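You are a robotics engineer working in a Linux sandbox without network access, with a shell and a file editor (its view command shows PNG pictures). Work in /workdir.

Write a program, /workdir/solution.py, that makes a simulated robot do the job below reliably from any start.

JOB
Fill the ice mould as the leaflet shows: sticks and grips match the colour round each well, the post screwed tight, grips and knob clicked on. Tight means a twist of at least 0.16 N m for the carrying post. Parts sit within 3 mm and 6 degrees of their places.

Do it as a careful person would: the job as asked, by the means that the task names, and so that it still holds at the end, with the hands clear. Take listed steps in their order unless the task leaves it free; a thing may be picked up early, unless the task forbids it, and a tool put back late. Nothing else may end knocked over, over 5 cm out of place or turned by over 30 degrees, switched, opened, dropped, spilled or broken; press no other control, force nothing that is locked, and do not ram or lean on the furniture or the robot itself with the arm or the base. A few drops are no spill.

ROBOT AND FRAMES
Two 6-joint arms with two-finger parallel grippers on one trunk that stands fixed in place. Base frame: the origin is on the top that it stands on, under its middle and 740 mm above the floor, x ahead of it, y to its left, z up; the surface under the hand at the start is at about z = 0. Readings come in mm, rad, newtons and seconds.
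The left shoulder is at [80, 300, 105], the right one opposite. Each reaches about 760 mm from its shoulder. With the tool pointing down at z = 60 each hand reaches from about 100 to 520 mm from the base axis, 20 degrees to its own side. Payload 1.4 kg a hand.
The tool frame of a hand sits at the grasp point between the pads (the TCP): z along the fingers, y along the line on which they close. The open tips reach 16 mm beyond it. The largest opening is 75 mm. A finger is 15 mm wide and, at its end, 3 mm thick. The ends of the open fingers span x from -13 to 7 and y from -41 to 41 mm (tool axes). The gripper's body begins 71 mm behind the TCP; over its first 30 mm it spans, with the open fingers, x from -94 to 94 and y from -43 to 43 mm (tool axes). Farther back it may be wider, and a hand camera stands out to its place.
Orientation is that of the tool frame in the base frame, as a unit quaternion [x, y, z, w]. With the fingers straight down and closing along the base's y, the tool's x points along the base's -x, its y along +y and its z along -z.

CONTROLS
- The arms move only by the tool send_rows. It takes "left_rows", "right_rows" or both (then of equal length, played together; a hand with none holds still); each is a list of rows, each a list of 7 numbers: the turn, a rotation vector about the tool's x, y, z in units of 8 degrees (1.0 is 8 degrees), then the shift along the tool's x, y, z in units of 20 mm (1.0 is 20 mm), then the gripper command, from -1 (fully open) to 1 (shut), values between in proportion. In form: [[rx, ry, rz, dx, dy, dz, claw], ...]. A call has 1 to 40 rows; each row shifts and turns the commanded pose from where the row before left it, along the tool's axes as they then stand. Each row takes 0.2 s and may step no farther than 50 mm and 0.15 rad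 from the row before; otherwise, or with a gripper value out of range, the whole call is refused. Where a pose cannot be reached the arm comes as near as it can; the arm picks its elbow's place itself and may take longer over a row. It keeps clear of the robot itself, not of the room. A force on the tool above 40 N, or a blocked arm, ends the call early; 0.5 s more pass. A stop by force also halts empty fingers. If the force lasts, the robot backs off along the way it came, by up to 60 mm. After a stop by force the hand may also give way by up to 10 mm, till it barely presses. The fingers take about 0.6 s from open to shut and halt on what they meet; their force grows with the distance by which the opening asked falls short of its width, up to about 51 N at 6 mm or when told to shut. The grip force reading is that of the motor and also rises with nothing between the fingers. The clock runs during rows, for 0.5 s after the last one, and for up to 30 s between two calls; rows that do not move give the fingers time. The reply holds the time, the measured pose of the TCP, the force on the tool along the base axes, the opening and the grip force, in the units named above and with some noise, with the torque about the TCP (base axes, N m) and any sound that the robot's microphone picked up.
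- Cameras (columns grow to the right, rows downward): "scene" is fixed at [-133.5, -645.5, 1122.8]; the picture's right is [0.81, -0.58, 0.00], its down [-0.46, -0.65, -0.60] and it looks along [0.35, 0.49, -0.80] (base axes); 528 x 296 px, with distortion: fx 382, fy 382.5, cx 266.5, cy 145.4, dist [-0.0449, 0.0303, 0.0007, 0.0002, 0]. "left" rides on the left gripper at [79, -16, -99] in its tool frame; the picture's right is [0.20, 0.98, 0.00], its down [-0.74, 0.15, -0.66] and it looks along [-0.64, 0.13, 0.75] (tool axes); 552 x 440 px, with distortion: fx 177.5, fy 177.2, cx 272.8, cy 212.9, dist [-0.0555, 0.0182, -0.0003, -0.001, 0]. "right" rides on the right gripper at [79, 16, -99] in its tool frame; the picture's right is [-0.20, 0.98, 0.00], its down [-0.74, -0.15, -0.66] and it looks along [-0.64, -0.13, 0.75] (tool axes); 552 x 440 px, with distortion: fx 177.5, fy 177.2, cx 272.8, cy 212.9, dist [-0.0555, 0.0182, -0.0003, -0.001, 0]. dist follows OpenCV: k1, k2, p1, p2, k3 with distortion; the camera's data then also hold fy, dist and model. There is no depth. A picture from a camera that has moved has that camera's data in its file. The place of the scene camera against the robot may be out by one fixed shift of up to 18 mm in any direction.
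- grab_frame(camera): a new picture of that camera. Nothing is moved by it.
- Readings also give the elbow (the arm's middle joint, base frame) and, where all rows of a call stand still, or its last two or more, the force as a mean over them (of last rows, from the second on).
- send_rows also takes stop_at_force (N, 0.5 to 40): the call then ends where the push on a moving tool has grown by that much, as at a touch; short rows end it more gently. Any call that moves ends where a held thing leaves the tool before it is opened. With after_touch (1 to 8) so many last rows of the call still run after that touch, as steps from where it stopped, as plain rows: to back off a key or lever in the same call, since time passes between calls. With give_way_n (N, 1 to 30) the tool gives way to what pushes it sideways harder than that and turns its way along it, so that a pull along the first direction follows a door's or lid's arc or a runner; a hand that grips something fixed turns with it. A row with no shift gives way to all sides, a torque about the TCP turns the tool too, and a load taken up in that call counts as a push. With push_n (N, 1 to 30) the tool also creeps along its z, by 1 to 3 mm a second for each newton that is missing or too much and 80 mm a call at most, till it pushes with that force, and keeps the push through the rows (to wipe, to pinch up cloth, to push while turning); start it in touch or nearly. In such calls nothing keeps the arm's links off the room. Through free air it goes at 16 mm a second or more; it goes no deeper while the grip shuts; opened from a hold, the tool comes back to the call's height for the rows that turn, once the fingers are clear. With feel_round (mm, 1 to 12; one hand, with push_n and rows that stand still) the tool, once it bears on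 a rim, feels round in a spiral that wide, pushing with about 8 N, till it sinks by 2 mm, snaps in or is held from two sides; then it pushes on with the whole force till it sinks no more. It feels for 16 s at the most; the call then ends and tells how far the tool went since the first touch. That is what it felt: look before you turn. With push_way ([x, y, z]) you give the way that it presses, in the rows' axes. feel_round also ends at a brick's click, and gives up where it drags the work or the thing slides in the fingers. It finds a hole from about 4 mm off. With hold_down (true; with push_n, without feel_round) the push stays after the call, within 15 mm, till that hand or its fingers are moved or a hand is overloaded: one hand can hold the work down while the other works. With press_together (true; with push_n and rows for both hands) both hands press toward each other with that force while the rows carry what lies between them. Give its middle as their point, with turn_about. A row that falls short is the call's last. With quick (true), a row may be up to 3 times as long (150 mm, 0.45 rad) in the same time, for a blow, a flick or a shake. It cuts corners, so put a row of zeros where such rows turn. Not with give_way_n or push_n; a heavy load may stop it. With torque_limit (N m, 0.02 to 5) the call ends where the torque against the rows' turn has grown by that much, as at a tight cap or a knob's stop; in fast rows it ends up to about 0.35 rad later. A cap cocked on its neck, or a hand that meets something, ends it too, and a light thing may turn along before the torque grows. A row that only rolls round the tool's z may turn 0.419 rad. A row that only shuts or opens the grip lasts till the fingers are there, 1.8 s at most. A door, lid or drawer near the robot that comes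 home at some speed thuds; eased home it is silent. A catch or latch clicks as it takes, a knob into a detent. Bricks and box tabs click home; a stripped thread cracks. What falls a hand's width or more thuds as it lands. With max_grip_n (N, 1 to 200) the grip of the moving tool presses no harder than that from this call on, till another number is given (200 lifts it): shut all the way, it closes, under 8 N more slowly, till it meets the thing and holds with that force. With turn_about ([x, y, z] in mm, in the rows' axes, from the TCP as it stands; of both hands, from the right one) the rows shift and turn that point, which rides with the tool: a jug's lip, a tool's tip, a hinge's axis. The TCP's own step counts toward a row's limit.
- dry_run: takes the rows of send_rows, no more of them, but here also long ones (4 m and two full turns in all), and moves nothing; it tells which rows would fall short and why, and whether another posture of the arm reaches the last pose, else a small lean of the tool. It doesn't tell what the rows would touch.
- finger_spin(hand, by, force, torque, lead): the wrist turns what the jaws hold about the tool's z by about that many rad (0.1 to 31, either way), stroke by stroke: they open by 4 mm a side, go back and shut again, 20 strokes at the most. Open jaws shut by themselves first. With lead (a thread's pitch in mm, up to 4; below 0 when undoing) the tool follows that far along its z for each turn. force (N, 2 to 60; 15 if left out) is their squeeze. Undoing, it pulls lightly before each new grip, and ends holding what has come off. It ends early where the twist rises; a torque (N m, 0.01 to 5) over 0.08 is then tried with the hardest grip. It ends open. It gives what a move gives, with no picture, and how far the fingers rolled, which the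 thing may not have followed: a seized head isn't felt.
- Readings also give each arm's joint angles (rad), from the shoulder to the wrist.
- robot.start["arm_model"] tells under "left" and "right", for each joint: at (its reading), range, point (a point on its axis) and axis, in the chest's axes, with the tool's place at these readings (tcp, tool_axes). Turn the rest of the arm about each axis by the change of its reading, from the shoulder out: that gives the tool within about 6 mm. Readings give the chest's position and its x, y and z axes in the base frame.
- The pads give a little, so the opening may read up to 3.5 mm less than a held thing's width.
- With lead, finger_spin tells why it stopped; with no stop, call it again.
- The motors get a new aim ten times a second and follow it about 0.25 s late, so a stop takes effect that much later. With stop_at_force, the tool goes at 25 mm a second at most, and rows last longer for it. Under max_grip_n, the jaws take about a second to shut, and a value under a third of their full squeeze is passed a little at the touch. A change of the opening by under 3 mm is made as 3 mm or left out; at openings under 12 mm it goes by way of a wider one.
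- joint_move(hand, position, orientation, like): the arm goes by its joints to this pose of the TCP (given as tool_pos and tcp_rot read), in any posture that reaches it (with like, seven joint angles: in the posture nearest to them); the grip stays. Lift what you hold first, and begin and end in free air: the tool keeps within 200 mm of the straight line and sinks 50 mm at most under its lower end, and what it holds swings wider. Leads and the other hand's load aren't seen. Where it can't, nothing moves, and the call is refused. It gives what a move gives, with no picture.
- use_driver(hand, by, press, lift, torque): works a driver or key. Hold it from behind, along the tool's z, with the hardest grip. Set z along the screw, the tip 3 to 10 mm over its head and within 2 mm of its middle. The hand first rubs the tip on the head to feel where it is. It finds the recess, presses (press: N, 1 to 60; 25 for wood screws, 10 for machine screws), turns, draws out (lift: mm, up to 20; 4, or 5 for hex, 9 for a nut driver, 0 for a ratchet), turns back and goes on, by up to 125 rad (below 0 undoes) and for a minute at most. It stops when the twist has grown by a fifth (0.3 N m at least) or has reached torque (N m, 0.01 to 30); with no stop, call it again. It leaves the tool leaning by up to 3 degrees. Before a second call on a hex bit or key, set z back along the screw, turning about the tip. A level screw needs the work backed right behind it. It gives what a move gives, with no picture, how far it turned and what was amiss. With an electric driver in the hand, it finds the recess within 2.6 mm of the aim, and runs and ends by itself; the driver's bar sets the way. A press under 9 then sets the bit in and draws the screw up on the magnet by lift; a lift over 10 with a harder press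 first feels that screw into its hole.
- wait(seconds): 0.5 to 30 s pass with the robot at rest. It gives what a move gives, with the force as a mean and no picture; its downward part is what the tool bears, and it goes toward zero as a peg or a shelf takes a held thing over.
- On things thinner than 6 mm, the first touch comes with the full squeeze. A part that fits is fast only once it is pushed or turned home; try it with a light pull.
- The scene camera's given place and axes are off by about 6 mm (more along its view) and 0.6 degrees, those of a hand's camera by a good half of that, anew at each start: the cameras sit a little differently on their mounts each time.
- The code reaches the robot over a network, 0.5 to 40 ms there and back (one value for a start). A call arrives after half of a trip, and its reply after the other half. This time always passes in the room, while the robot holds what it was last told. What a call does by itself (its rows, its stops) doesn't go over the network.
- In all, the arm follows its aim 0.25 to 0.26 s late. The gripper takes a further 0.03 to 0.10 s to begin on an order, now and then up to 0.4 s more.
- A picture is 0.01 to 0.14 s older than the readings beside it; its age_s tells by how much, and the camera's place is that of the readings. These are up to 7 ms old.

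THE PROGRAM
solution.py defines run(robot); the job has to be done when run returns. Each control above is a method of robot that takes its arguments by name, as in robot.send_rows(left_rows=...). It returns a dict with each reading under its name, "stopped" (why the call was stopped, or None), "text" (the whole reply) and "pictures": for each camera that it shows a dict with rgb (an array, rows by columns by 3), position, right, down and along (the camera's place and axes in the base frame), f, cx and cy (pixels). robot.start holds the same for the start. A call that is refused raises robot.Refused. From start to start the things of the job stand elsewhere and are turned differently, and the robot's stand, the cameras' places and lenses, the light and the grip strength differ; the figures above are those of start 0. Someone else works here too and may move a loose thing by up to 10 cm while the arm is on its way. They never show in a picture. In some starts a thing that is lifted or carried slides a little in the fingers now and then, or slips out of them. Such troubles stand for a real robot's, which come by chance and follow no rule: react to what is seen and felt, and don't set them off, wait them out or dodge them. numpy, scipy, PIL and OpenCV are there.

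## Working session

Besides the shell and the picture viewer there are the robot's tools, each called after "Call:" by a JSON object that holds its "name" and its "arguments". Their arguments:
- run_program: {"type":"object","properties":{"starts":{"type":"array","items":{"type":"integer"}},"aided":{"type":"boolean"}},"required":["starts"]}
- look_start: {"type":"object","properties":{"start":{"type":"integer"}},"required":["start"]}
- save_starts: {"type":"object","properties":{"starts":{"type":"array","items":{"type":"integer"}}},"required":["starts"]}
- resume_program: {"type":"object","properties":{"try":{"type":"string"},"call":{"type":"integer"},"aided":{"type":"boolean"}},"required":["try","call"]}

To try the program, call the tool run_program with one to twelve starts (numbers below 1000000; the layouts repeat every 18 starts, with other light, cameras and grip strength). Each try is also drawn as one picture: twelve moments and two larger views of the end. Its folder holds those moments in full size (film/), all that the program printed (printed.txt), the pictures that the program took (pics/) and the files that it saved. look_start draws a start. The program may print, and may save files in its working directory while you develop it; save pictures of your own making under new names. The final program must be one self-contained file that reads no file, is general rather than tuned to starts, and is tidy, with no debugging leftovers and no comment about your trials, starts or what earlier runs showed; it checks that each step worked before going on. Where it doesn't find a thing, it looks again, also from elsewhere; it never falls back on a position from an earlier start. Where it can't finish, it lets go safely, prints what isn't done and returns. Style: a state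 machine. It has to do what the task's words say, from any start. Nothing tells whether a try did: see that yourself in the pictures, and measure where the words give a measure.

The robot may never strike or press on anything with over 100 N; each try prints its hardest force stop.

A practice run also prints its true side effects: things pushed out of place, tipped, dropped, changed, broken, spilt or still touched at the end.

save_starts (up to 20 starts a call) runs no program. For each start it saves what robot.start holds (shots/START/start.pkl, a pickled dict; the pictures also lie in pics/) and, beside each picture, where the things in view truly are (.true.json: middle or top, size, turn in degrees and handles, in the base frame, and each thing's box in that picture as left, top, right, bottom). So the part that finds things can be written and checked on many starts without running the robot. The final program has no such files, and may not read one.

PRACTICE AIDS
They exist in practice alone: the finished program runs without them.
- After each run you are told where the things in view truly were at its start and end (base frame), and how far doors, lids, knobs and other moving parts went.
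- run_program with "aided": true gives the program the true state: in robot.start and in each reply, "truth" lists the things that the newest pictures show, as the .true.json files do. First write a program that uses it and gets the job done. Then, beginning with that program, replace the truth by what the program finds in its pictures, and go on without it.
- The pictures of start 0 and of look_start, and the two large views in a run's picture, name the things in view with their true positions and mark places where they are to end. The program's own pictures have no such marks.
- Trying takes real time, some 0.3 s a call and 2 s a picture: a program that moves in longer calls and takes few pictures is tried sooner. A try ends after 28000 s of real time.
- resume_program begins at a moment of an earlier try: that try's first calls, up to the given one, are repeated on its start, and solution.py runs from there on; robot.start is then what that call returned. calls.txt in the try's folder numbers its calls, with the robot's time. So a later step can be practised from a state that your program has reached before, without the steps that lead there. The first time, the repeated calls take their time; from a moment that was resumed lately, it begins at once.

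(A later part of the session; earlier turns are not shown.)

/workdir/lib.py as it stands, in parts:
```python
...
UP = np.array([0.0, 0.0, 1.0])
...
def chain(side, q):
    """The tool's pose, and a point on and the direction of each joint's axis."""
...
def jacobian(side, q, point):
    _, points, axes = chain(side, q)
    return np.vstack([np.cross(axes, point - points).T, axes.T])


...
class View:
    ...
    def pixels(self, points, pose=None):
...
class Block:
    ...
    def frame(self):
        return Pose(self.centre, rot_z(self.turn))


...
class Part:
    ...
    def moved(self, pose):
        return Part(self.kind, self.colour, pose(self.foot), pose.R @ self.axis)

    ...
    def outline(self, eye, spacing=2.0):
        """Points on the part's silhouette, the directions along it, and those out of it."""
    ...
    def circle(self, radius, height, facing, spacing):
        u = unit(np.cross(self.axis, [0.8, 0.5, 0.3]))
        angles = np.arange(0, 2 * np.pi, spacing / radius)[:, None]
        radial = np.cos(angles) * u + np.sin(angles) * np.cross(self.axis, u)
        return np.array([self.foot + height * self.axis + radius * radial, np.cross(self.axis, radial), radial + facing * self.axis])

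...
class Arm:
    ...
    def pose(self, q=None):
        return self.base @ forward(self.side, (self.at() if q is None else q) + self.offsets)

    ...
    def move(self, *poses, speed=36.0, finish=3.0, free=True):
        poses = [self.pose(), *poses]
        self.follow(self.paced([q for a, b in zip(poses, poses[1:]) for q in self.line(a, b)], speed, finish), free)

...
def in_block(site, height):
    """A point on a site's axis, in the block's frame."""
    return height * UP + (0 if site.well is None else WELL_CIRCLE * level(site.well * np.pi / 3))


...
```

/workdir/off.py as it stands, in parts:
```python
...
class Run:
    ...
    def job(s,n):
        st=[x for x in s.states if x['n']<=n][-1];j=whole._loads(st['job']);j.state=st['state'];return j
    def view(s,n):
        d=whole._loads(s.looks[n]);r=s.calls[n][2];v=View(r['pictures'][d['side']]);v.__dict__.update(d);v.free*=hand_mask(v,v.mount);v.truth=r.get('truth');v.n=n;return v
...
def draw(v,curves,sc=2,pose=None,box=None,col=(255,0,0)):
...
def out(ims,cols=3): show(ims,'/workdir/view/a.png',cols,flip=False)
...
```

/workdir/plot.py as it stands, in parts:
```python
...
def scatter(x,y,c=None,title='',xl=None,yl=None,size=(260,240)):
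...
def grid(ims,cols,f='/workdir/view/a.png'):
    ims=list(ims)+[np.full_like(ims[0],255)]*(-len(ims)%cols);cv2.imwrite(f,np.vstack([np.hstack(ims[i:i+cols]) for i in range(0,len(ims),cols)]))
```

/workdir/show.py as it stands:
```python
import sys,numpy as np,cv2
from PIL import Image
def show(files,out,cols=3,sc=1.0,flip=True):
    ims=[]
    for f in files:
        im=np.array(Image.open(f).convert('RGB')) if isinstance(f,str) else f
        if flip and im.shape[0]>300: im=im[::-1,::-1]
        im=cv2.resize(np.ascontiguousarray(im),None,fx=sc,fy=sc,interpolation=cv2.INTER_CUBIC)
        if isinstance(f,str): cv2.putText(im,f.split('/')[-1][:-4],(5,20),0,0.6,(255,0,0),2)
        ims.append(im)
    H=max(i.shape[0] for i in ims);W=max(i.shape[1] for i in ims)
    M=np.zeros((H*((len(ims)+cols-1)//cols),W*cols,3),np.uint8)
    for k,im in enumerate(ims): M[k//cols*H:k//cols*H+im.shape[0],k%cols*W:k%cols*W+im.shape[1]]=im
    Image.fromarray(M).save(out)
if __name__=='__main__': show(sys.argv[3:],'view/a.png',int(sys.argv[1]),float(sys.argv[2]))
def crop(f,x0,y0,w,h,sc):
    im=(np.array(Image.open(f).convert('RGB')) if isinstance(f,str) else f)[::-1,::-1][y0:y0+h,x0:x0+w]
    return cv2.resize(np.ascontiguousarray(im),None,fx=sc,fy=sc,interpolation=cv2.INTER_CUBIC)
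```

View /workdir/view/a.png

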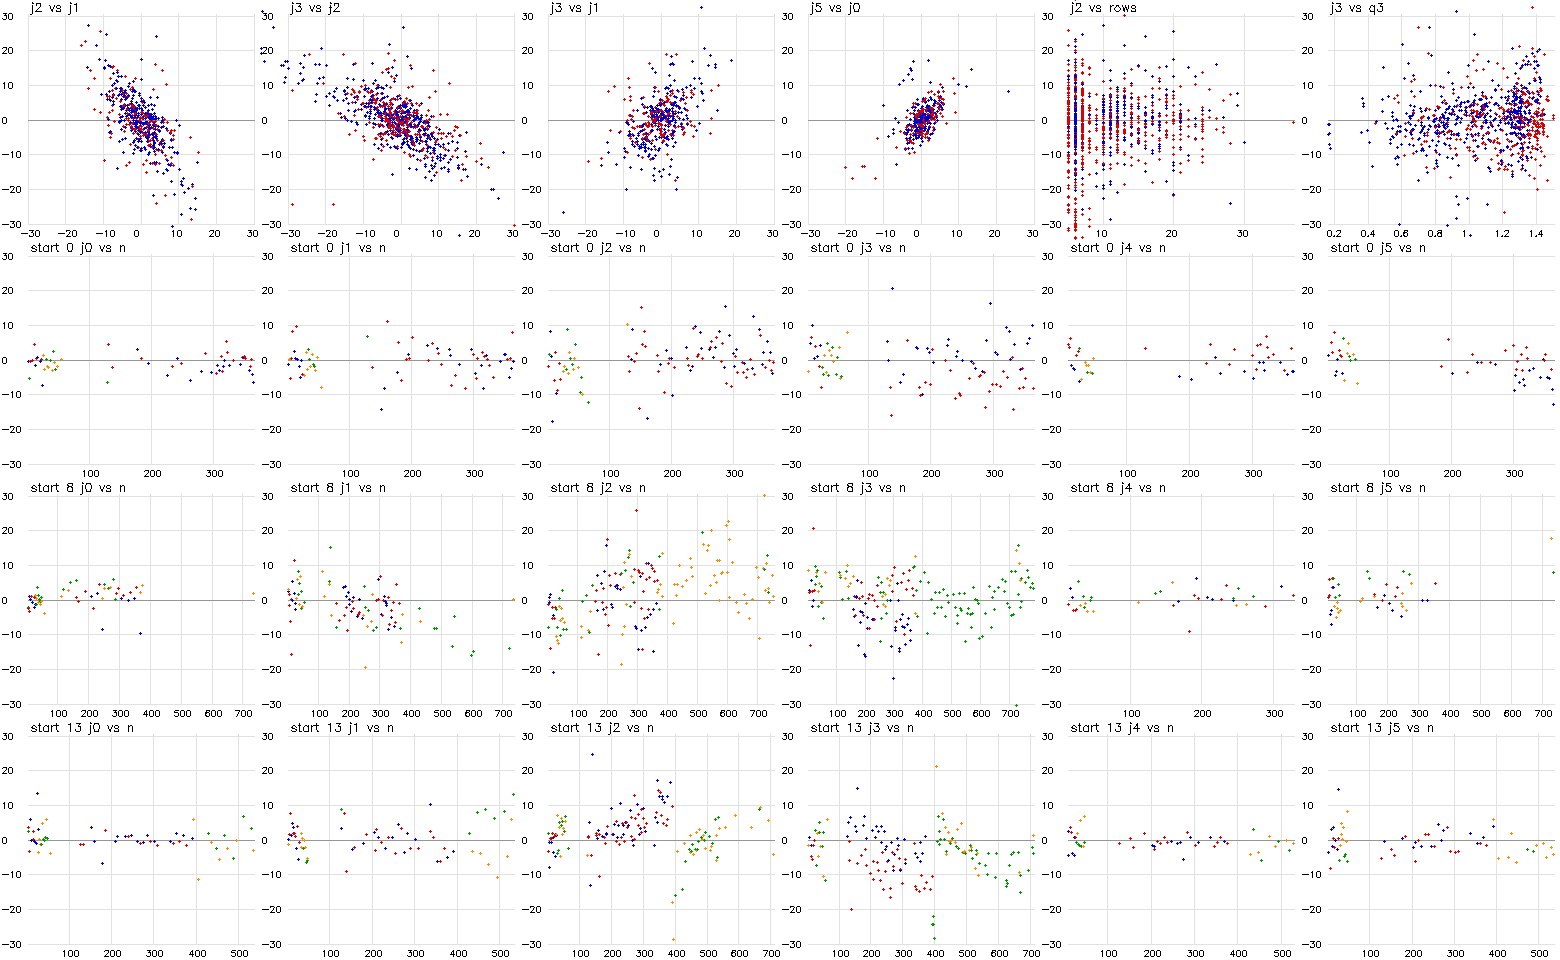

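```bash
cd /workdir && cat > j4.py <<'EOF'
from off import *
from plot import *
D=pickle.load(open('j1.pkl','rb'))
def feats(d):
    o=[]
    for j in range(6):
        c=d['cmd'][:,j];dc=np.diff(c);nz=np.flatnonzero(abs(dc)>1e-5)
        if not len(nz): o.append((0,0));continue
        way=np.sign(dc[nz[-1]]);k=nz[-1]
        while k>0 and dc[k-1]*way>=-1e-5: k-=1
        o.append((way,abs(c[-1]-c[k])))
    return np.array(o)
S=[]
for d in D:
    if d['stopped'] or d['state'] in('CLICK','LOWER','SCREW','RECOVER') or len(d['cmd'])<4: continue
    f=feats(d);P,pts,axs=chain(d['h'],d['q']);e=(d['cmd'][-1]-d['q'])*1000
    ok=f[:,1]>np.array([.04,.09,.07,.07,.06,.05])
    if abs(e).max()>65: continue
    rad=np.cross(axs[1],UP);G=P([-44,0,-110.])
    S.append(dict(d,way=f[:,0],ok=ok,e=e,xe=(pts[2]-pts[1])@rad,xp=(pts[3]-pts[2])@rad,xg=(G-pts[3])@rad,J=jacobian(d['h'],d['q'],P.p),rad=rad,reach=(P.p-pts[1])@rad,P=P))
pickle.dump(S,open('j4.pkl','wb'))
def fit(j,fn,name):
    s=[d for d in S if d['ok'][j]];A=np.array([fn(d,d['way'][j]) for d in s]);y=np.array([d['e'][j] for d in s]);w=np.ones(len(y))
    for _ in range(10):
        x=np.linalg.lstsq(A*w[:,None],y*w,rcond=None)[0];r=y-A@x;w=1/np.sqrt(1+(r/8)**2)
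    print(j,name,np.round(x,4).tolist(),'mad %.2f'%(1.48*np.median(abs(r))),len(y))
fit(1,lambda d,w:[1,w],'const')
fit(1,lambda d,w:[1,w,d['reach'],w*d['reach']],'reach')
fit(1,lambda d,w:[1,w,d['xe'],w*d['xe'],d['xp'],w*d['xp'],d['xg'],w*d['xg']],'links')
fit(2,lambda d,w:[1,w],'const')
fit(2,lambda d,w:[1,w,d['xp'],w*d['xp'],d['xg'],w*d['xg']],'links')
fit(3,lambda d,w:[1,w],'const')
fit(3,lambda d,w:[1,w,d['xg'],w*d['xg']],'links')
for j in (0,4,5): fit(j,lambda d,w:[1,w],'const')
fit(0,lambda d,w:[1,w,w*d['reach']],'const')
EOF
OMP_NUM_THREADS=1 python3 j4.py
```

```text
1 const [-1.2166, 21.6333] mad 7.87 516
1 reach [1.3223, 2.4998, -0.0159, 0.0625] mad 4.57 516
1 links [-5.0026, 5.644, -0.0144, 0.0715, 0.0099, 0.054, -0.0306, 0.0242] mad 4.33 516
2 const [-2.3746, 19.7054] mad 7.31 1076
2 links [18.5142, 22.3332, -0.0889, -0.0159, 0.0259, 0.031] mad 7.36 1076
3 const [-0.9999, 22.4403] mad 6.63 1053
3 links [2.0327, 19.6774, -0.0736, 0.0664] mad 6.01 1053
0 const [0.5857, 7.8148] mad 2.61 586
4 const [-0.2537, 17.9064] mad 3.19 517
5 const [0.8596, 15.6923] mad 4.15 639
0 const [0.6276, 8.4152, -0.0018] mad 2.69 586
```

```bash
cd /workdir && cat > j5.py <<'EOF'
from off import *
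from plot import *
S=pickle.load(open('j4.pkl','rb'))
def model(d):
    w=d['way'];return w*np.array([7.8,2.5+.0625*d['reach'],19.7,19.7+.066*d['xg'],17.9,15.7])+[.6,1.3-.016*d['reach'],-2.4,2-.074*d['xg'],0,.9]
X=[]
for d in S:
    if not d['ok'][1:4].all(): continue
    r=(d['e']-model(d))/1000;r[~d['ok']]=0;t=d['J']@r
    X.append([t[:3]@d['rad'],t[2],1000*r[1:4].sum(),t[:3]@np.cross(UP,d['rad']) if d['ok'][[0,4]].all() else np.nan,d['st'],d['n'],d['h']=='right',d['reach'],d['t'],*d['way']])
X=np.array(X);print(len(X),1.48*np.nanmedian(abs(X[:,:4]),0));I=[]
for i,nm in enumerate(['radial','z','pitch','lateral']):
    k=np.isfinite(X[:,i]);I.append(scatter(X[k,7],X[k,i],X[k,10]>0,nm+' vs reach',None,(-8,8) if i!=2 else (-20,20)))
I+=[scatter(X[:,0],X[:,1],X[:,10]>0,'z vs radial',(-8,8),(-8,8)),scatter(X[:,2],X[:,1],X[:,10]>0,'z vs pitch',(-20,20),(-8,8))]
for st in (0,8,13,2,3,5):
    for i,nm in enumerate(['radial','z','lateral']):
        i=3 if i==2 else i;k=(X[:,4]==st)&np.isfinite(X[:,i]);I.append(scatter(X[k,8],X[k,i],X[k,6]*2+(X[k,10]>0),'%d %s vs t'%(st,nm),None,(-8,8)))
grid(I,6)
EOF
OMP_NUM_THREADS=1 python3 j5.py
```

```text
409 [1.21 1.26 5.1  0.77]
```

View /workdir/view/a.png

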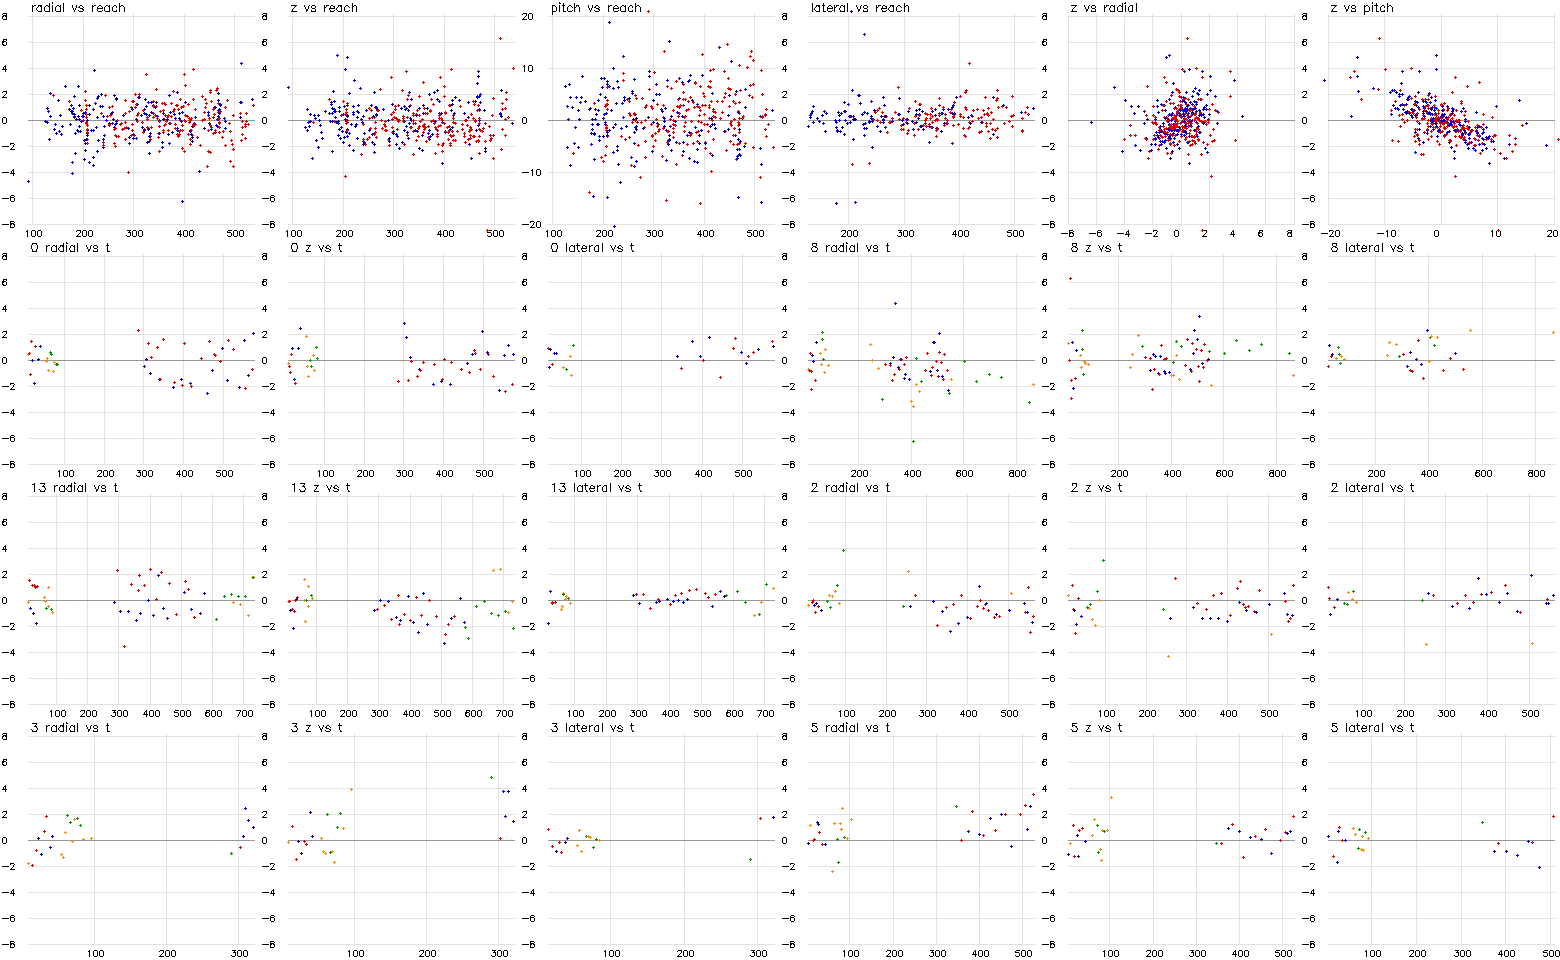

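```bash
cd /workdir && cat > j6.py <<'EOF'
from off import *
S=pickle.load(open('j4.pkl','rb'))
def model(d):
    w=d['way'];return w*np.array([7.8,2.5+.0625*d['reach'],19.7,19.7+.066*d['xg'],17.9,15.7]),np.array([.6,1.3-.016*d['reach'],-2.4,2-.074*d['xg'],0,.9])
def ev(ps=.12,pb=2,qc=.1,sc=.7,sq=2.5,qb=0,frame='base',pc=.3):
    K={};E=[]
    for d in S:
        k=(d['st'],d['h'])
        if k not in K: K[k]=[np.zeros(15),np.diag([ps**2]*6+[pb**2]*6+[pc**2]*3)]
        x,P=K[k];f,b=model(d);Ji=np.linalg.inv(d['J'])[:,:3]*1000
        if frame=='tool': Ji=Ji@d['P'].R
        H=np.hstack([np.diag(f),np.eye(6),Ji]);r=d['e']-f-b-H@x;ok=d['ok']
        if ok[1:4].all():
            t=d['J']@(np.where(ok,r,0)/1000);E.append([t[:3]@d['rad'],t[2],t[:3]@np.cross(UP,d['rad']) if ok[[0,4]].all() else np.nan])
        P=P+np.diag([0]*6+[qb**2]*6+[qc**2]*3);R=Ji@Ji.T*sc**2+np.eye(6)*sq**2
        if ok.any():
            Hh=H[ok];Sg=Hh@P@Hh.T+R[ok][:,ok]
            if r[ok]@np.linalg.solve(Sg,r[ok])<25:
                G=P@Hh.T@np.linalg.inv(Sg);x=x+G@r[ok];P=P-G@Hh@P
        K[k]=[x,P]
    E=np.array(E);return np.nanmean(np.minimum(abs(E),4),0)*1.25,K
print('none',ev(0,0,0,pc=0)[0])
print('scale',ev(.12,0,0,pc=0)[0]);print('scale+bias',ev(.12,2,0,pc=0)[0]);print('scale+walk bias',ev(.12,2,0,qb=.4,pc=0)[0])
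for q in (.05,.1,.2,.4):
    for fr in('base','tool'): print(q,fr,ev(qc=q,frame=fr)[0],ev(pb=0,qc=q,frame=fr)[0])
for k,(x,P) in ev()[1].items(): print(k,x)
EOF
OMP_NUM_THREADS=1 python3 j6.py
```

```text
none [1.31 1.33 0.88]
scale [1.21 1.28 0.82]
scale+bias [1.15 1.26 0.84]
scale+walk bias [1.12 1.28 0.83]
0.05 base [1.09 1.23 0.81] [1.1  1.24 0.78]
0.05 tool [1.13 1.24 0.84] [1.14 1.24 0.81]
0.1 base [1.05 1.22 0.79] [1.07 1.22 0.79]
0.1 tool [1.12 1.22 0.86] [1.13 1.23 0.83]
0.2 base [1.03 1.21 0.8 ] [1.04 1.23 0.8 ]
0.2 tool [1.12 1.23 0.88] [1.11 1.24 0.85]
0.4 base [1.03 1.26 0.87] [1.04 1.28 0.89]
0.4 tool [1.13 1.27 0.95] [1.11 1.28 0.94]
(0, 'left') [ 0.1   0.05 -0.06 -0.17  0.13  0.1  -1.11  0.55 -0.47 -0.98 -0.45 -1.17 -0.23  0.52  0.09]
(0, 'right') [ 0.   -0.01  0.02  0.08 -0.01 -0.13 -1.8   0.96 -0.67 -1.04 -1.46  0.16  0.09  0.02 -0.31]
(1, 'left') [ 0.   -0.   -0.11  0.02 -0.13 -0.18 -1.15  0.67 -0.43  0.38  0.53  1.4  -0.51 -0.38  0.74]
(1, 'right') [ 0.13  0.04 -0.1  -0.06  0.01 -0.02  0.06 -0.96 -0.34  0.35  0.64  0.26  0.43  0.56 -0.27]
(2, 'left') [ 0.09 -0.03  0.02  0.04 -0.05  0.06 -1.25  0.74 -0.22  1.04  0.21 -0.84 -1.2   0.33 -0.21]
(2, 'right') [-0.13  0.08 -0.07 -0.05  0.04 -0.09 -1.23  1.33 -0.18 -2.04 -2.26 -0.7  -1.45 -2.15 -2.04]
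(3, 'left') [-0.02  0.08  0.03 -0.   -0.02 -0.04 -0.67 -1.4   1.09 -0.14 -0.71  0.37  0.54 -0.23 -0.09]
(3, 'right') [ 0.12 -0.03 -0.14  0.02  0.03 -0.15  0.75 -0.14 -0.81  0.01  0.98  0.42  0.6   0.22  0.51]
(4, 'left') [-0.02 -0.09 -0.08 -0.08  0.18  0.07 -1.19  1.41  1.08  1.03 -1.45  0.99 -3.37 -4.12  0.99]
(4, 'right') [-0.08  0.02  0.04  0.02  0.08 -0.2   0.18  0.   -0.01 -1.42  0.15  0.15 -0.12  1.32 -0.87]
(5, 'left') [-0.11 -0.03  0.02  0.11  0.03 -0.19 -1.51  0.76 -0.7  -0.84  0.16 -0.13  1.57 -2.21  1.03]
(5, 'right') [-0.04  0.03  0.04 -0.09  0.04 -0.09  0.26 -0.26 -0.19 -1.49 -1.23  0.19  0.35 -0.2   0.03]
(8, 'left') [ 0.01  0.02  0.04  0.13 -0.09  0.07 -1.22 -0.18 -0.37 -0.51  0.09 -0.63 -1.36 -0.66 -0.1 ]
(8, 'right') [-0.18  0.03 -0.1   0.06 -0.07 -0.19 -1.65  0.63 -1.06  2.13 -0.86 -0.16 -1.92  2.81  0.49]
(11, 'left') [-0.05  0.02 -0.02  0.08 -0.03 -0.14 -0.14  0.72 -0.29 -0.4   0.12 -0.54  0.38  0.2  -0.01]
(11, 'right') [-0.03  0.04 -0.03 -0.12 -0.09  0.05 -0.4  -0.38 -2.12 -0.59  0.16  0.86  0.38  0.25  0.18]
(13, 'left') [-0.02 -0.   -0.03 -0.14  0.02 -0.13 -1.45  0.42  0.3  -1.12 -1.02 -1.43 -0.56 -0.13 -1.58]
(13, 'right') [-0.1  -0.09  0.03 -0.    0.02  0.01 -0.17  0.28  0.07 -0.31 -0.58 -1.42  0.25 -0.26 -0.03]
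(14, 'left') [ 0.   -0.06 -0.12 -0.   -0.19 -0.02 -0.78 -0.02 -1.    2.91 -0.25 -0.14 -0.07 -0.51  0.41]
(14, 'right') [-0.01  0.07 -0.07  0.1  -0.12  0.05  0.39 -1.28  0.76  1.5   2.05 -0.02 -0.05 -0.56  2.84]
```

```bash
cd /workdir && for s in 0 1 2 3 4 5 8 11 13 14; do echo "== $s"; grep -nE "^[A-Z_]+: |heard|left the tool|jaws \((36|48|32|56|44),\) gap" runs/019_start$s/log.txt | awk '{ if ($0 ~ /jaws/) { match($0,/\(([0-9]+),\) gap ([0-9.]+)/,a); if (a[1]-a[2]>2) print } else print }' 2>/dev/null | cut -c1-170 | head -24; done
```

```text
== 0
164:ALIGN: the tube can't be made out in the hand
176:ALIGN: the tube can't be made out in the hand
379:      #293 jaws (36,) gap 22.6 moved [-0.18 -0.38  0.44] F [ 5.  -4.3 -0.9] T [ 0.14 -0.01 -0.02]
388:PICK: the green stick isn't where it was
411:PICK: the green stick isn't where it was
418:SURVEY: not found: purple stick, green stick
422:   #321 send_rows: None ['heard: thud']
467:PICK: the purple stick isn't where it was
472:SURVEY: not found: green stick
476:SURVEY: not found: green stick
== 1
16:SURVEY: not found: post, tube, purple grip, green grip, orange grip, knob
71:   #66 send_rows: stopped in row 5 (right hand): the held thing left the tool; the commanded pose is now the measured one ['stopped in row 5 (right hand): the held thi
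72:PICK: the right arm was held up: stopped in row 5 (right hand): the held thing left the tool; the commanded pose is now the measured one
77:SURVEY: not found: post
81:SURVEY: not found: post
88:SURVEY: not found: post
95:SURVEY: not found: post
100:SURVEY: not found: post
106:SURVEY: not found: post
== 2
384:PICK: the orange stick isn't where it was
406:PICK: the orange stick isn't where it was
413:SURVEY: not found: orange stick, green stick
418:SURVEY: not found: orange stick, green stick
440:PICK: the orange stick isn't where it was
461:PICK: the orange stick isn't where it was
480:PICK: the orange stick isn't where it was
486:SURVEY: not found: orange stick, green stick
== 3
145:ALIGN: the tube can't be made out in the hand
153:ALIGN: the tube can't be made out in the hand
161:ALIGN: the tube can't be made out in the hand
186:SET_DOWN: the tube can't be made out in the hand
193:SET_DOWN: the tube can't be made out in the hand
200:SET_DOWN: the tube can't be made out in the hand
207:SET_DOWN: the tube can't be made out in the hand
214:SET_DOWN: the tube can't be made out in the hand
== 4
63:   #53 send_rows: stopped in row 5 (right hand): the held thing left the tool; the commanded pose is now the measured one ['stopped in row 5 (right hand): the held thi
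64:PICK: the right arm was held up: stopped in row 5 (right hand): the held thing left the tool; the commanded pose is now the measured one
230:ALIGN: the tube can't be brought over its place
247:ALIGN: the tube can't be made out in the hand
261:SET_DOWN: the tube can't be made out in the hand
334:CARRY: the left arm didn't get to its place
360:ALIGN: the tube can't be brought over its place
385:ALIGN: the tube can't be brought over its place
409:ALIGN: the tube can't be brought over its place
== 5
138:SCREW: the right arm was held up: out of reach
445:ALIGN: the orange stick can't be brought over its place
476:ALIGN: the orange stick can't be brought over its place
498:ALIGN: the orange stick can't be brought over its place
514:LOWER: the orange stick doesn't go in
545:ALIGN: the orange stick can't be brought over its place
565:ALIGN: the orange stick can't be brought over its place
603:ALIGN: the orange stick can't be brought over its place
== 8
319:PICK: the orange stick isn't where it was
608:LOWER: the purple grip doesn't go on
719:LOWER: the purple grip doesn't go on
826:LOWER: the purple grip doesn't go on
940:LOWER: the purple grip doesn't go on
1054:LOWER: the purple grip doesn't go on
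1158:LOWER: the purple grip doesn't go on
1270:LOWER: the purple grip doesn't go on
== 11
169:ALIGN: the tube can't be made out in the hand
177:ALIGN: the tube can't be made out in the hand
191:SET_DOWN: the left arm was held up: out of reach
199:ALIGN: the tube can't be made out in the hand
207:ALIGN: the tube can't be made out in the hand
214:ALIGN: the tube can't be made out in the hand
237:ALIGN: the tube can't be made out in the hand
244:ALIGN: the tube can't be made out in the hand
== 13
226:PICK: the tube isn't where it was
512:CARRY: the right arm didn't get to its place
538:   #421 send_rows: None ['heard: snap']
568:   #441 send_rows: None ['heard: snap']
597:   #460 send_rows: None ['heard: snap']
625:   #479 send_rows: None ['heard: snap']
657:   #504 send_rows: None ['heard: snap']
685:   #524 send_rows: None ['heard: snap']
749:ALIGN: the knob can't be made out in the hand
811:LOWER: the knob doesn't go on
915:LOWER: the knob doesn't go on
1027:LOWER: the knob doesn't go on
1052:CLICK: the right arm was held up: stopped in row 3 (right hand): the arm was blocked; the commanded pose is now the measured one
1178:LOWER: the knob doesn't go on
== 14
193:PICK: the tube can't be made out in the hand
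206:ALIGN: the tube can't be made out in the hand
213:ALIGN: the tube can't be made out in the hand
220:ALIGN: the tube can't be made out in the hand
227:ALIGN: the tube can't be made out in the hand
234:ALIGN: the tube can't be made out in the hand
241:ALIGN: the tube can't be made out in the hand
248:ALIGN: the tube can't be made out in the hand
```

```bash
cd /workdir && sed -n '1,30p;62,80p' runs/019_start1/log.txt | cut -c1-200; echo; sed -n '55,100p' runs/019_start4/log.txt | grep -v "^      [a-z]* [a-z]* *\[" | cut -c1-200
```

```text
#0 t=0 START 
      #1 follow* err [-1.8  -0.69  1.56] rot 9 F [ 5.8 -2.3  5.1] T [0.03 0.17 0.1 ] gap 75.1
      #3 follow* err [-1.1  -1.28 -2.13] rot 19 F [-1.5  4.6 -5. ] T [-0.06 -0.1  -0.06] gap 75.1
#4 t=9 CALIBRATE 
      #5 follow err [-1.43 -2.96 -3.29] rot 28 F [-2.8  3.8 -3.7] T [-0.08 -0.09  0.05] gap 75.1
      cal 1 misfit 0.01 [304.3  -47.12  30.  ] 24.6 [ -0.   -10.64 -10.39 -56.36  -3.58  -1.29] -1.1
      cal 2 misfit 0.25 [304.89 -52.22  30.  ] 24.9 [  0.    13.76 -17.21 -63.93  -9.85   7.15] 0.3
      cal 3 misfit 0.47 [306.99 -52.02  30.  ] 24.1 [ -0.    23.11 -13.16 -75.04  -8.76 -11.06] 2.6
      #11 follow err [-1.41 -0.28 -4.91] rot 16 F [ 5.  -7.   2.4] T [0.17 0.02 0.08] gap 75.1
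      cal 4 misfit 0.57 [307.69 -52.24  30.  ] 24.4 [ -0.    11.19 -21.9  -66.31  -2.51  -0.99] -0.4
      cal 5 misfit 0.61 [308.35 -52.71  30.  ] 24.5 [  0.     8.2  -19.74 -69.92  -0.84   0.23] 0.5
      cal 6 misfit 0.60 [308.88 -52.78  30.  ] 24.4 [  0.    10.35 -16.41 -74.66  -0.95  -0.67] 1.7
      cal 7 misfit 0.70 [308.69 -53.4   30.  ] 24.4 [  0.     8.63 -13.65 -76.62  -2.66  -1.69] 2.5
      cal 8 misfit 0.95 [309.04 -53.68  30.  ] 24.4 [  0.     7.22 -16.39 -74.25  -2.2   -1.51] 2.3
#20 t=34 SURVEY 
SURVEY: not found: post, tube, purple grip, green grip, orange grip, knob
#30 t=58 RECOVER 
      #31 follow* err [ 2.38  1.38 -2.17] rot 8 F [-1.7 -2.3 -6.2] T [ 0.07 -0.12  0.03] gap 75.1
#31 t=61 SURVEY 
      purple stick [379.56 207.73   3.06]
      purple stick [318.8  207.94   3.82]
      green stick [377.17 282.08   4.83]
      green stick [317.19 132.81   4.54]
      orange stick [317.71 282.29   4.58]
      orange stick [375.84 133.34   4.32]
      tube [243.27 283.55   4.37]
      tube [242.55 207.79   5.01]
      tube [182.71 283.16   5.1 ]
      tube [242.56 132.81   4.83]
      tube [182.4  207.45   6.28]
      orange grip [ 184.13 -410.34    3.32]
      post [ 371.21 -290.43    4.48]
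      knob [ 367.75 -386.15    3.7 ]
      purple grip [ 193.37 -259.08    2.87]
      green grip [ 189.   -334.08    2.91]
#60 t=115 PICK right post at [ 371.21 -290.43    4.48] -> Site(kind='post', well=None) merit 19 lean 14
      fit[pick] post shown 1.00 agreed 0.85 moved [0.16 0.26 0.88]
      fit[pick] post shown 1.00 agreed 0.71 moved [ 2.11 -0.6   0.34]
      #65 jaws (0,) gap 26.9 moved [ 0.04  0.06 -0.22] F [-1.  -1.9  5.2] T [0.07 0.09 0.1 ]
   #66 send_rows: stopped in row 5 (right hand): the held thing left the tool; the commanded pose is now the measured one ['stopped in row 5 (right hand): the held thing left the tool; the commanded p
PICK: the right arm was held up: stopped in row 5 (right hand): the held thing left the tool; the commanded pose is now the measured one
#66 t=124 RECOVER 
      #67 jaws (26.9,) gap 26.9 moved [ 0.  -0.3  0. ] F [0.2 1.  1.3] T [ 0.   -0.03  0.04]
      #68 follow* err [1.07 0.39 1.11] rot 4 F [-6.6  0.9 -5. ] T [ 0.03 -0.16 -0.04] gap 26.9
#69 t=128 SURVEY 
SURVEY: not found: post
#79 t=146 RECOVER 
      #80 follow* err [0.2  0.52 0.57] rot 5 F [-6.5 -4.2 -6.5] T [ 0.04 -0.07  0.01] gap 26.9
#80 t=149 SURVEY 

#47 t=83 PICK right post at [ 426.13 -340.4     5.05] -> Site(kind='post', well=None) merit 19 lean 22
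      fit[pick] post shown 1.00 agreed 0.82 moved [-1.   -0.68  0.7 ]
      fit[pick] post shown 1.00 agreed 0.73 moved [ 1.59 -0.44  0.34]
      #52 jaws (0,) gap 26.8 moved [-0.05 -0.32 -0.24] F [-0.2  0.   5.5] T [ 0.    0.15 -0.04]
   #53 send_rows: stopped in row 5 (right hand): the held thing left the tool; the commanded pose is now the measured one ['stopped in row 5 (right hand): the held thing left the tool; the commanded p
PICK: the right arm was held up: stopped in row 5 (right hand): the held thing left the tool; the commanded pose is now the measured one
#53 t=92 RECOVER 
      #54 follow* err [ 0.49  0.1  -1.67] rot 0 F [-7.8  0.8 -6.7] T [-0.03 -0.13 -0.02] gap 0.0
      #56 jaws (40,) gap 40.0 moved [-0.   -0.16  0.  ] F [-1.6  1.  -0.5] T [ 0.04 -0.03 -0.02]
#56 t=95 SURVEY 
#60 t=100 PICK right post at [ 426.78 -341.35    4.79] -> Site(kind='post', well=None) merit 18 lean 14
      fit[pick] post shown 1.00 agreed 0.80 moved [-1.85  0.48  0.49]
      fit[pick] post shown 1.00 agreed 0.75 moved [ 0.72 -0.57  0.46]
      fit[pick] post shown 1.00 agreed 0.70 moved [ 0.79 -0.05 -0.08]
      #67 jaws (0,) gap 26.8 moved [ 0.09  0.01 -0.28] F [6.9 0.2 7. ] T [0.07 0.17 0.01]
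      #68 follow* err [-1.15  0.27  0.48] rot 3 F [-11.    1.4  -6.6] T [-0.02 -0.11 -0.03] gap 26.8
      fit[fit] post shown 0.69 agreed 0.79 moved [ 0.17 -0.11 -0.2 ]
#69 t=110 CARRY 
#70 t=113 ALIGN 
      fit[fit] post shown 0.69 agreed 0.80 moved [ 0.25  0.33 -0.67]
      #71 sight dblock [ 0.56  0.33 -0.08] tilt [-1. -2.] offset [ 0.82  3.21 34.92] true-seen [-1.16 -0.15  0.16] tilt 1
```

```bash
cd /workdir && cat > v1.py <<'EOF'
from off import *
R=Run('019_start1');ns=[n for n in R.looks if 60<n<80];print(ns)
out([draw(R.view(n),[],1) for n in ns[:6]],3)
for n in (65,66,67,68,69):
    r=R.calls[n][2];print(n,R.calls[n][0],r.get('time'),r.get('right_tool_pos'),r.get('right_finger_gap'),[ (t['centre'],t['tilt'],t['foot_top_z']) for t in r.get('truth',[]) if 'post' in t['name']])
print([t for t in R.view(ns[3]).truth if 'post' in t['name']])
print(R.calls[66][1]); print(R.calls[66][2]['text'])
EOF
OMP_NUM_THREADS=1 python3 v1.py
```

```text
[62, 64, 71, 73, 75, 77, 79]
65 send_rows 122.1 [347.4, -286.8, 97.7] 26.9 [([351.0, -287.0, 61.0], 0, [4.0, 118.0])]
66 send_rows 124.2 [351.0, -286.9, 138.0] 10.9 [([354.0, -287.0, 75.0], 1, [18.0, 132.0])]
67 send_rows 125.3 [351.0, -287.1, 138.0] 26.9 [([301.0, -273.0, 34.0], 82, [8.0, 59.0])]
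68 send_rows 126.8 [352.0, -288.7, 184.4] 26.9 [([301.0, -273.0, 34.0], 82, [8.0, 59.0])]
69 joint_move 127.6 [351.7, -288.3, 184.5] 26.9 [([301.0, -273.0, 34.0], 82, [8.0, 59.0])]
[{'name': 'carrying post', 'centre': [301.0, -273.0, 34.0], 'size': [28.0, 28.0, 114.0], 'yaw': -104.0, 'tilt': 82, 'foot_top_z': [8.0, 59.0]}]
{'right_rows': [[-0.13320932107508282, -0.27714550371171104, -0.04571890875749858, -0.35392723176570373, -0.05844469574991677, -1.2601289740764101, 1.0], [8.947889369073722e-05, 1.4168379021410085e-05, -1.948881312921377e-05, -0.11942430132624793, -0.012184757321152517, -0.5273612934814094, 1.0], [0.0387936998876512, 0.27285058981769605, -0.012031232377436463, -0.10498301205334996, -0.005576269605072071, -0.265695624662699, 1.0], [4.685941657056724e-06, 0.00014313988395383637, -3.7084802836924316e-07, -0.09369246326608334, -0.009860728054569279, -0.4190605965929425, 1.0], [0.0, 0.0, 0.0, 0.0, 0.0, 0.0, 1.0]]}
time: 124.2
left_tool_pos: [195.4, 456.6, 218.6]
left_tcp_rot: [-0.415, 0.902, 0.053, 0.105]
left_contact_force: [-0.3, -0.8, 0.0]
left_torque: [-0.03, 0.01, 0.0]
left_finger_gap: 75.1
left_finger_force: 0.1
left_joint angles: [-0.85, -0.222, 0.0, 1.625, 1.503, 1.583, 0.01]
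left_elbow: [34.9, 271.0, 363.0]
right_tool_pos: [351.0, -286.9, 138.0]
right_tcp_rot: [0.049, 0.992, -0.009, 0.118]
right_contact_force: [0.4, 0.3, -0.5]
right_torque: [0.0, 0.02, 0.04]
right_finger_gap: 10.9
right_finger_force: 53.9
right_joint angles: [0.047, 0.023, 0.0, 1.737, 1.148, 1.611, 0.14]
right_elbow: [86.0, -298.9, 368.9]
right joints allow a turn about the tool's z of: [1.92, -2.269]
chest position: [-0.1, 0.1, 104.9]
chest axes: [[1.0, 0.0, 0.0], [0.0, 1.0, 0.0], [0.0, 0.0, 1.0]]
stopped in row 5 (right hand): the held thing left the tool; the commanded pose is now the measured one
```

View /workdir/view/a.png

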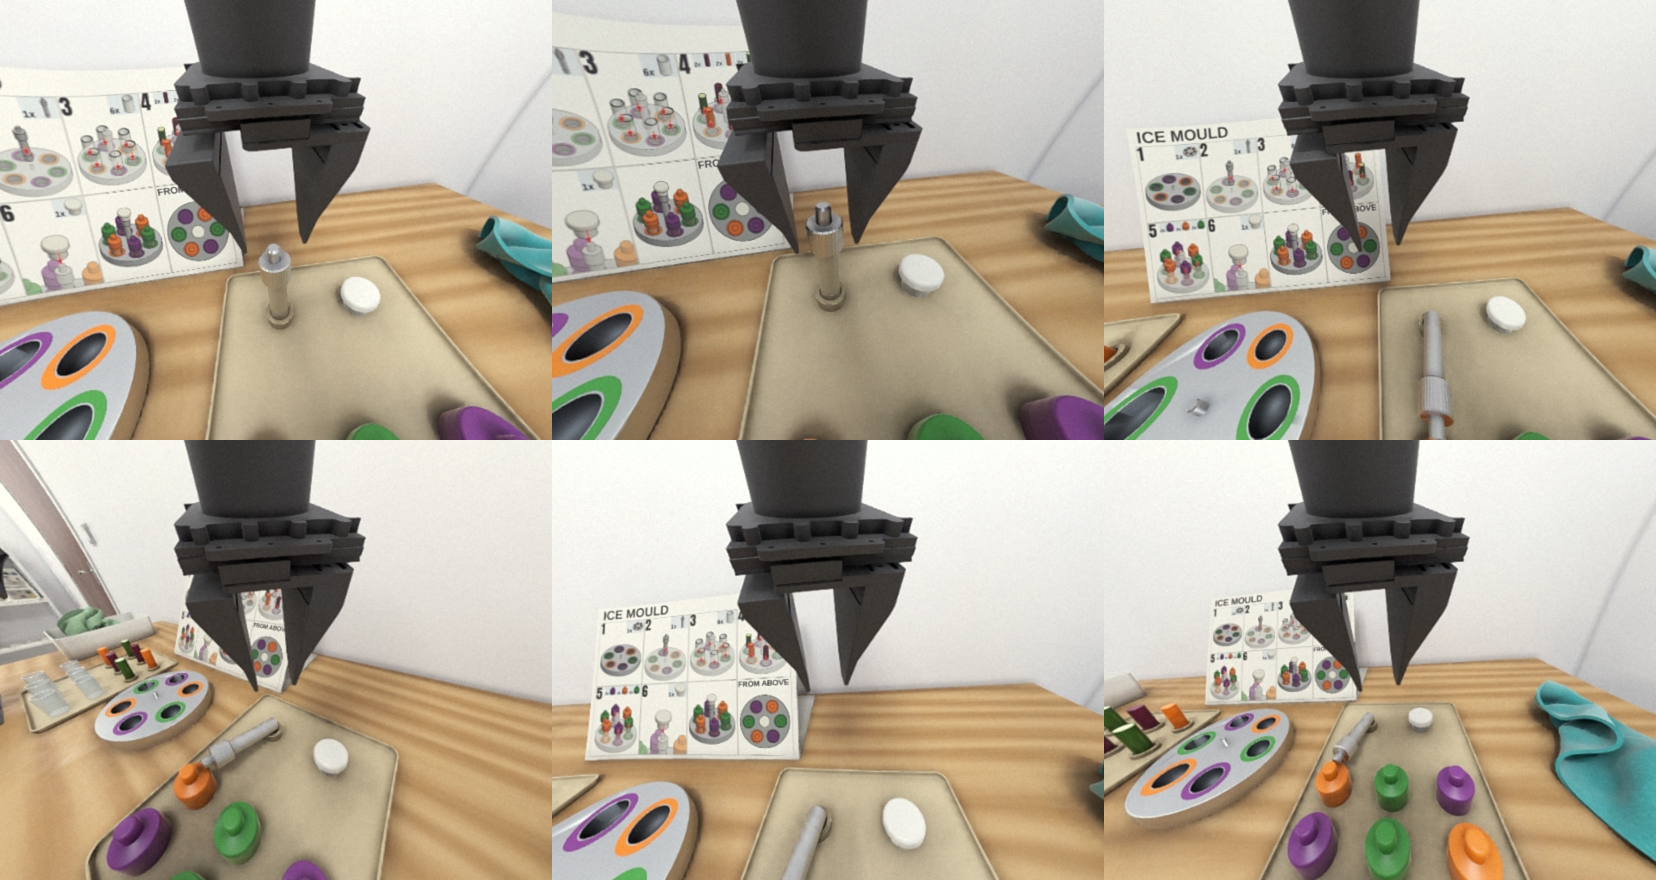

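```bash
cd /workdir && sed -n '352,386p' runs/019_start2/log.txt | cut -c1-180; echo ======; sed -n '312,322p;520,560p' runs/019_start8/log.txt | cut -c1-180
```

```text
      fit[pick] green stick shown 1.00 agreed 0.89 moved [2.21 0.27 0.47]
      fit[pick] green stick shown 0.89 agreed 0.98 moved [ 0.37 -0.36  0.38]
      #314 jaws (0,) gap 20.0 moved [ 0.29 -0.08 -0.13] F [-2.6 -1.3  5. ] T [0.1  0.2  0.11]
      #315 follow* err [-1.02 -0.34 -1.35] rot 4 F [-2.2 -1.5 -4.8] T [-0.03 -0.15  0.14] gap 20.0
      fit[fit] green stick shown 0.58 agreed 0.87 moved [ 0.11 -0.08 -0.51]
      load [24.09 -0.15 55.05] [-0.49  0.   -0.87]
#316 t=403 CARRY 
      #317 follow err [-0.6  -1.42  5.87] rot 10 F [-1.1  4.6 -2.4] T [-0.07 -0.16 -0.02] gap 20.0
#317 t=408 ALIGN 
      fit[fit] green stick shown 0.58 agreed 0.84 moved [-0.02  0.   -0.14]
      #318 sight dblock [ 0.07 -2.33  1.09] tilt [-7.  0.] offset [-0.58  0.14 55.64] true-seen [0.38 0.15 0.21] tilt 1
      #319 follow err [-0.92  1.1  -9.68] rot 24 F [  4.5 -13.4   4.5] T [ 0.17 -0.06 -0.03] gap 20.0
      fit[fit] green stick shown 0.58 agreed 0.88 moved [ 0.05 -0.12 -0.2 ]
      #320 sight dblock [0.12 1.14 0.71] tilt [-4. -5.] offset [-2.21  0.43 27.75] true-seen [ 0.49 -0.66 -0.14] tilt 1
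      #321 follow err [ 0.21  0.63 -8.59] rot 23 F [  5.  -12.2   3.7] T [ 0.21 -0.07  0.  ] gap 20.0
      fit[fit] green stick shown 0.58 agreed 0.88 moved [ 0.07  0.02 -0.03]
      #322 sight dblock [ 0.1  -0.54  0.85] tilt [-3. -3.] offset [-1.23  2.   27.98] true-seen [ 0.9  -0.68  0.34] tilt 1
      #323 follow err [ -0.31   1.08 -13.55] rot 29 F [  6.5 -15.8   4.5] T [ 0.17 -0.08 -0.01] gap 20.0
      fit[fit] green stick shown 0.58 agreed 0.71 moved [ 1.01 -1.76  0.45]
      #324 sight dblock [0.02 0.2  0.86] tilt [-3. -3.] offset [-0.38  0.49 23.73] true-seen [-0.26  1.01 -0.42] tilt 2
#324 t=413 LOWER 
      #325 follow* err [ 0.04  0.13 -7.95] rot 17 F [  4.8 -13.1   4.3] T [ 0.17 -0.01 -0.04] gap 20.0
      #326 follow* err [ 0.88 -0.15 -4.86] rot 9 F [  5.1 -12.5   3.1] T [0.12 0.14 0.03] gap 20.0
#326 t=417 RELEASE 
      #327 jaws (36,) gap 36.0 moved [5.7  0.57 7.58] F [ 3.8 -7.5  2.1] T [0.09 0.02 0.02]
      #328 follow* err [ 0.05 -0.34  4.64] rot 12 F [-6.4 13.5 -7.2] T [-0.13 -0.02  0.07] gap 36.0
#328 t=424 CHECK 
      #329 sight dblock [-0.98 -0.49  0.51] tilt [-4. -1.] 
      fit[check] green stick shown 1.00 agreed 0.32 moved [ 1.25  1.85 -2.64]
      TRUE cucumber stick [ 4.57 -3.37 52.51] z 68.0 tilt 6
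#329 t=424 PICK left orange stick at [291.02 187.41   4.28] -> Site(kind='stick', well=0) merit 16 lean 34
      fit[pick] orange stick shown 1.00 agreed 0.15 moved [-1.69  2.85 -0.01]
PICK: the orange stick isn't where it was
#331 t=428 RECOVER 
      #332 follow* err [-0.18 -0.73 -5.05] rot 10 F [-3.9  0.2 -5.4] T [-0.07 -0.12  0.09] gap 36.0
======
#242 t=389 CHECK 
      #243 sight dblock [ 0.26  1.05 -0.46] tilt [ 4. -4.] 
      fit[check] tube shown 1.00 agreed 0.84 moved [-0.53 -0.22 -0.01]
      TRUE mould tube [-0.21  0.05 -0.87] z 10.0 tilt 0
#244 t=395 PICK right orange stick at [435.53  55.82   3.32] -> Site(kind='stick', well=0) merit 18 lean 26
      #245 follow err [-0.    1.78  3.77] rot 11 F [-9.2 -9.4 -4.9] T [-0.16 -0.02  0.  ] gap 35.6
      fit[pick] orange stick shown 0.96 agreed 0.18 moved [4.1  7.83 0.91]
PICK: the orange stick isn't where it was
#246 t=401 RECOVER 
      #247 follow* err [0.75 1.42 7.35] rot 23 F [-4.7 -4.6 -1.1] T [ 0.11 -0.09  0.01] gap 35.6
#247 t=403 SURVEY 
      #382 sight dblock [0.23 0.95 0.99] tilt [ 0. -0.] offset [ 0.86  0.75 78.81] true-seen [-122.43 -321.53 -105.8 ] tilt 0
#382 t=559 CARRY 
      #383 follow err [ 0.46 -0.   -4.14] rot 15 F [11.6  5.4  5. ] T [-0.15  0.08  0.01] gap 16.2
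#383 t=561 ALIGN 
      fit[fit] purple grip shown 0.74 agreed 0.86 moved [-0.13 -0.12  0.12]
      #384 sight dblock [-0.2  -0.1   0.15] tilt [ 4. -1.] offset [-0.09 -0.49 58.92] true-seen [-121.24 -320.82  -84.93] tilt 0
      #385 follow err [-0.69  0.27 -3.98] rot 10 F [11.4  5.6  4.4] T [0.03 0.17 0.  ] gap 16.2
      fit[fit] purple grip shown 0.73 agreed 0.70 moved [0.07 0.11 0.1 ]
      fit[fit] purple grip shown 0.74 agreed 0.71 moved [0.06 0.16 0.67]
      #386 sight dblock [ 1.27 -0.43 -0.06] tilt [ 1. -3.] offset [-2.32 -0.52 45.13] true-seen [-119.28 -321.77  -71.09] tilt 0
      fit[fit] purple grip shown 0.74 agreed 0.66 moved [ 0.06  0.05 -0.05]
      fit[fit] purple grip shown 0.75 agreed 0.70 moved [0.21 0.2  0.67]
      #388 sight dblock [-0.67 -0.04  0.08] tilt [ 3. -0.] offset [-0.02 -0.81 47.43] true-seen [-121.15 -320.54  -73.38] tilt 0
#388 t=564 LOWER 
      #389 follow* err [ 2.22  0.84 14.09] rot 34 F [10.3  3.8  4.6] T [-0.02  0.19  0.09] gap 16.2
      fit[fit] purple grip shown 0.72 agreed 0.47 moved [-0.32 -0.34  0.59]
      fit[fit] purple grip shown 0.67 agreed 0.43 moved [14.9   8.82 -9.09]
      #390 sight dblock [-0.44  0.1  -0.63] tilt [3. 0.] offset [ 3.15  2.75 32.6 ] true-seen [-125.24 -322.29  -57.78] tilt 0
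      #391 follow* err [-0.6  -0.01  0.3 ] rot 3 F [-9.6 -5.9 -5.5] T [ 0.07 -0.11 -0.02] gap 16.2
#391 t=568 ALIGN 
      fit[fit] purple grip shown 0.74 agreed 0.83 moved [-0.09  0.04 -0.04]
      #392 sight dblock [0.09 0.34 0.39] tilt [ 1. -1.] offset [ 2.75  2.28 56.07] true-seen [-124.47 -322.07  -82.46] tilt 0
      fit[fit] purple grip shown 0.73 agreed 0.68 moved [ 0.23  0.22 -0.4 ]
      fit[fit] purple grip shown 0.75 agreed 0.71 moved [0.53 0.46 0.1 ]
      #394 sight dblock [ 0.42 -0.78  0.03] tilt [ 3. -0.] offset [-0.89  0.2  48.09] true-seen [-120.68 -321.92  -73.97] tilt 0
      fit[fit] purple grip shown 0.73 agreed 0.71 moved [ 0.01 -0.    0.07]
      #396 sight dblock [0.07 0.02 0.03] tilt [2. 0.] offset [ 1.52  0.35 48.03] true-seen [-123.28 -320.74  -73.95] tilt 0
#396 t=571 LOWER 
      #397 follow* err [-1.42 -0.77 11.17] rot 14 F [8.8 4.5 5.7] T [-0.05  0.11 -0.04] gap 16.2
      fit[fit] purple grip shown 0.72 agreed 0.40 moved [-0.43 -0.35  0.65]
      fit[fit] purple grip shown 0.82 agreed 0.48 moved [ 28.21  17.03 -21.39]
      #398 sight dblock [-0.29  0.07 -0.29] tilt [ 3. -1.] offset [ 0.98 -1.13 29.24] true-seen [-122.29 -319.59  -54.79] tilt 0
      #399 follow* err [-0.34  0.08  1.06] rot 7 F [-8.6 -5.1 -5. ] T [ 0.07 -0.11  0.02] gap 16.2
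#399 t=575 ALIGN 
      fit[fit] purple grip shown 0.73 agreed 0.83 moved [ 0.38  0.25 -0.47]
      #400 sight dblock [0.13 0.07 0.73] tilt [3. 1.] offset [ 1.02 -0.81 56.61] true-seen [-122.16 -320.06  -83.16] tilt 0
      fit[fit] purple grip shown 0.73 agreed 0.80 moved [ 0.11  0.25 -0.25]
      #402 sight dblock [ 0.46  0.09 -0.02] tilt [ 1. -0.] offset [-2.26  0.66 49.24] true-seen [-120.01 -322.84  -75.17] tilt 0
#402 t=576 LOWER 
      #403 follow* err [ 1.61  1.02 14.16] rot 34 F [8.7 3.8 6.4] T [ 0.04  0.1  -0.06] gap 16.2
      fit[fit] purple grip shown 0.72 agreed 0.56 moved [-0.37 -0.38  0.53]
```

```bash
cd /workdir && cat > v2.py <<'EOF'
from off import *
name=sys.argv[1];R=Run(name);ims=[]
for n in map(int,sys.argv[2:]):
    v=R.view(n);j=R.job(n);cur=[]
    if v.load: L=v.load.moved(v.tool);cur.append(L.outline(v.pose.p)[0])
    site=j.move.site
    if site and site.well is not None: cur.append(Part('tube',None,j.table.block.frame()(in_block(site,-19))).circle(17,50,0,3)[0])
    if site and site.well is None and site.kind=='knob': cur.append(Part('post',None,j.table.block.centre).outline(v.pose.p,4)[0])
    c=v.pixels(L.foot+L.axis*L.height/3) if v.load else v.pixels(v.tool.p)
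    ims.append(draw(v,cur,3,box=(c[0],c[1],130,130),col=None))
    if v.load: print(n,[(t['name'],t['centre'],t['tilt'],t['foot_top_z']) for t in v.truth or [] if v.load.kind in t['name'] and abs(t['centre'][2]-L.foot[2]-L.height/2)<12][:2])
out(ims,4)
EOF
OMP_NUM_THREADS=1 python3 v2.py 019_start8 384 388 390 392 396 398 402 404
```

```text
384 []
388 []
390 []
392 []
396 []
398 []
402 []
404 []
```

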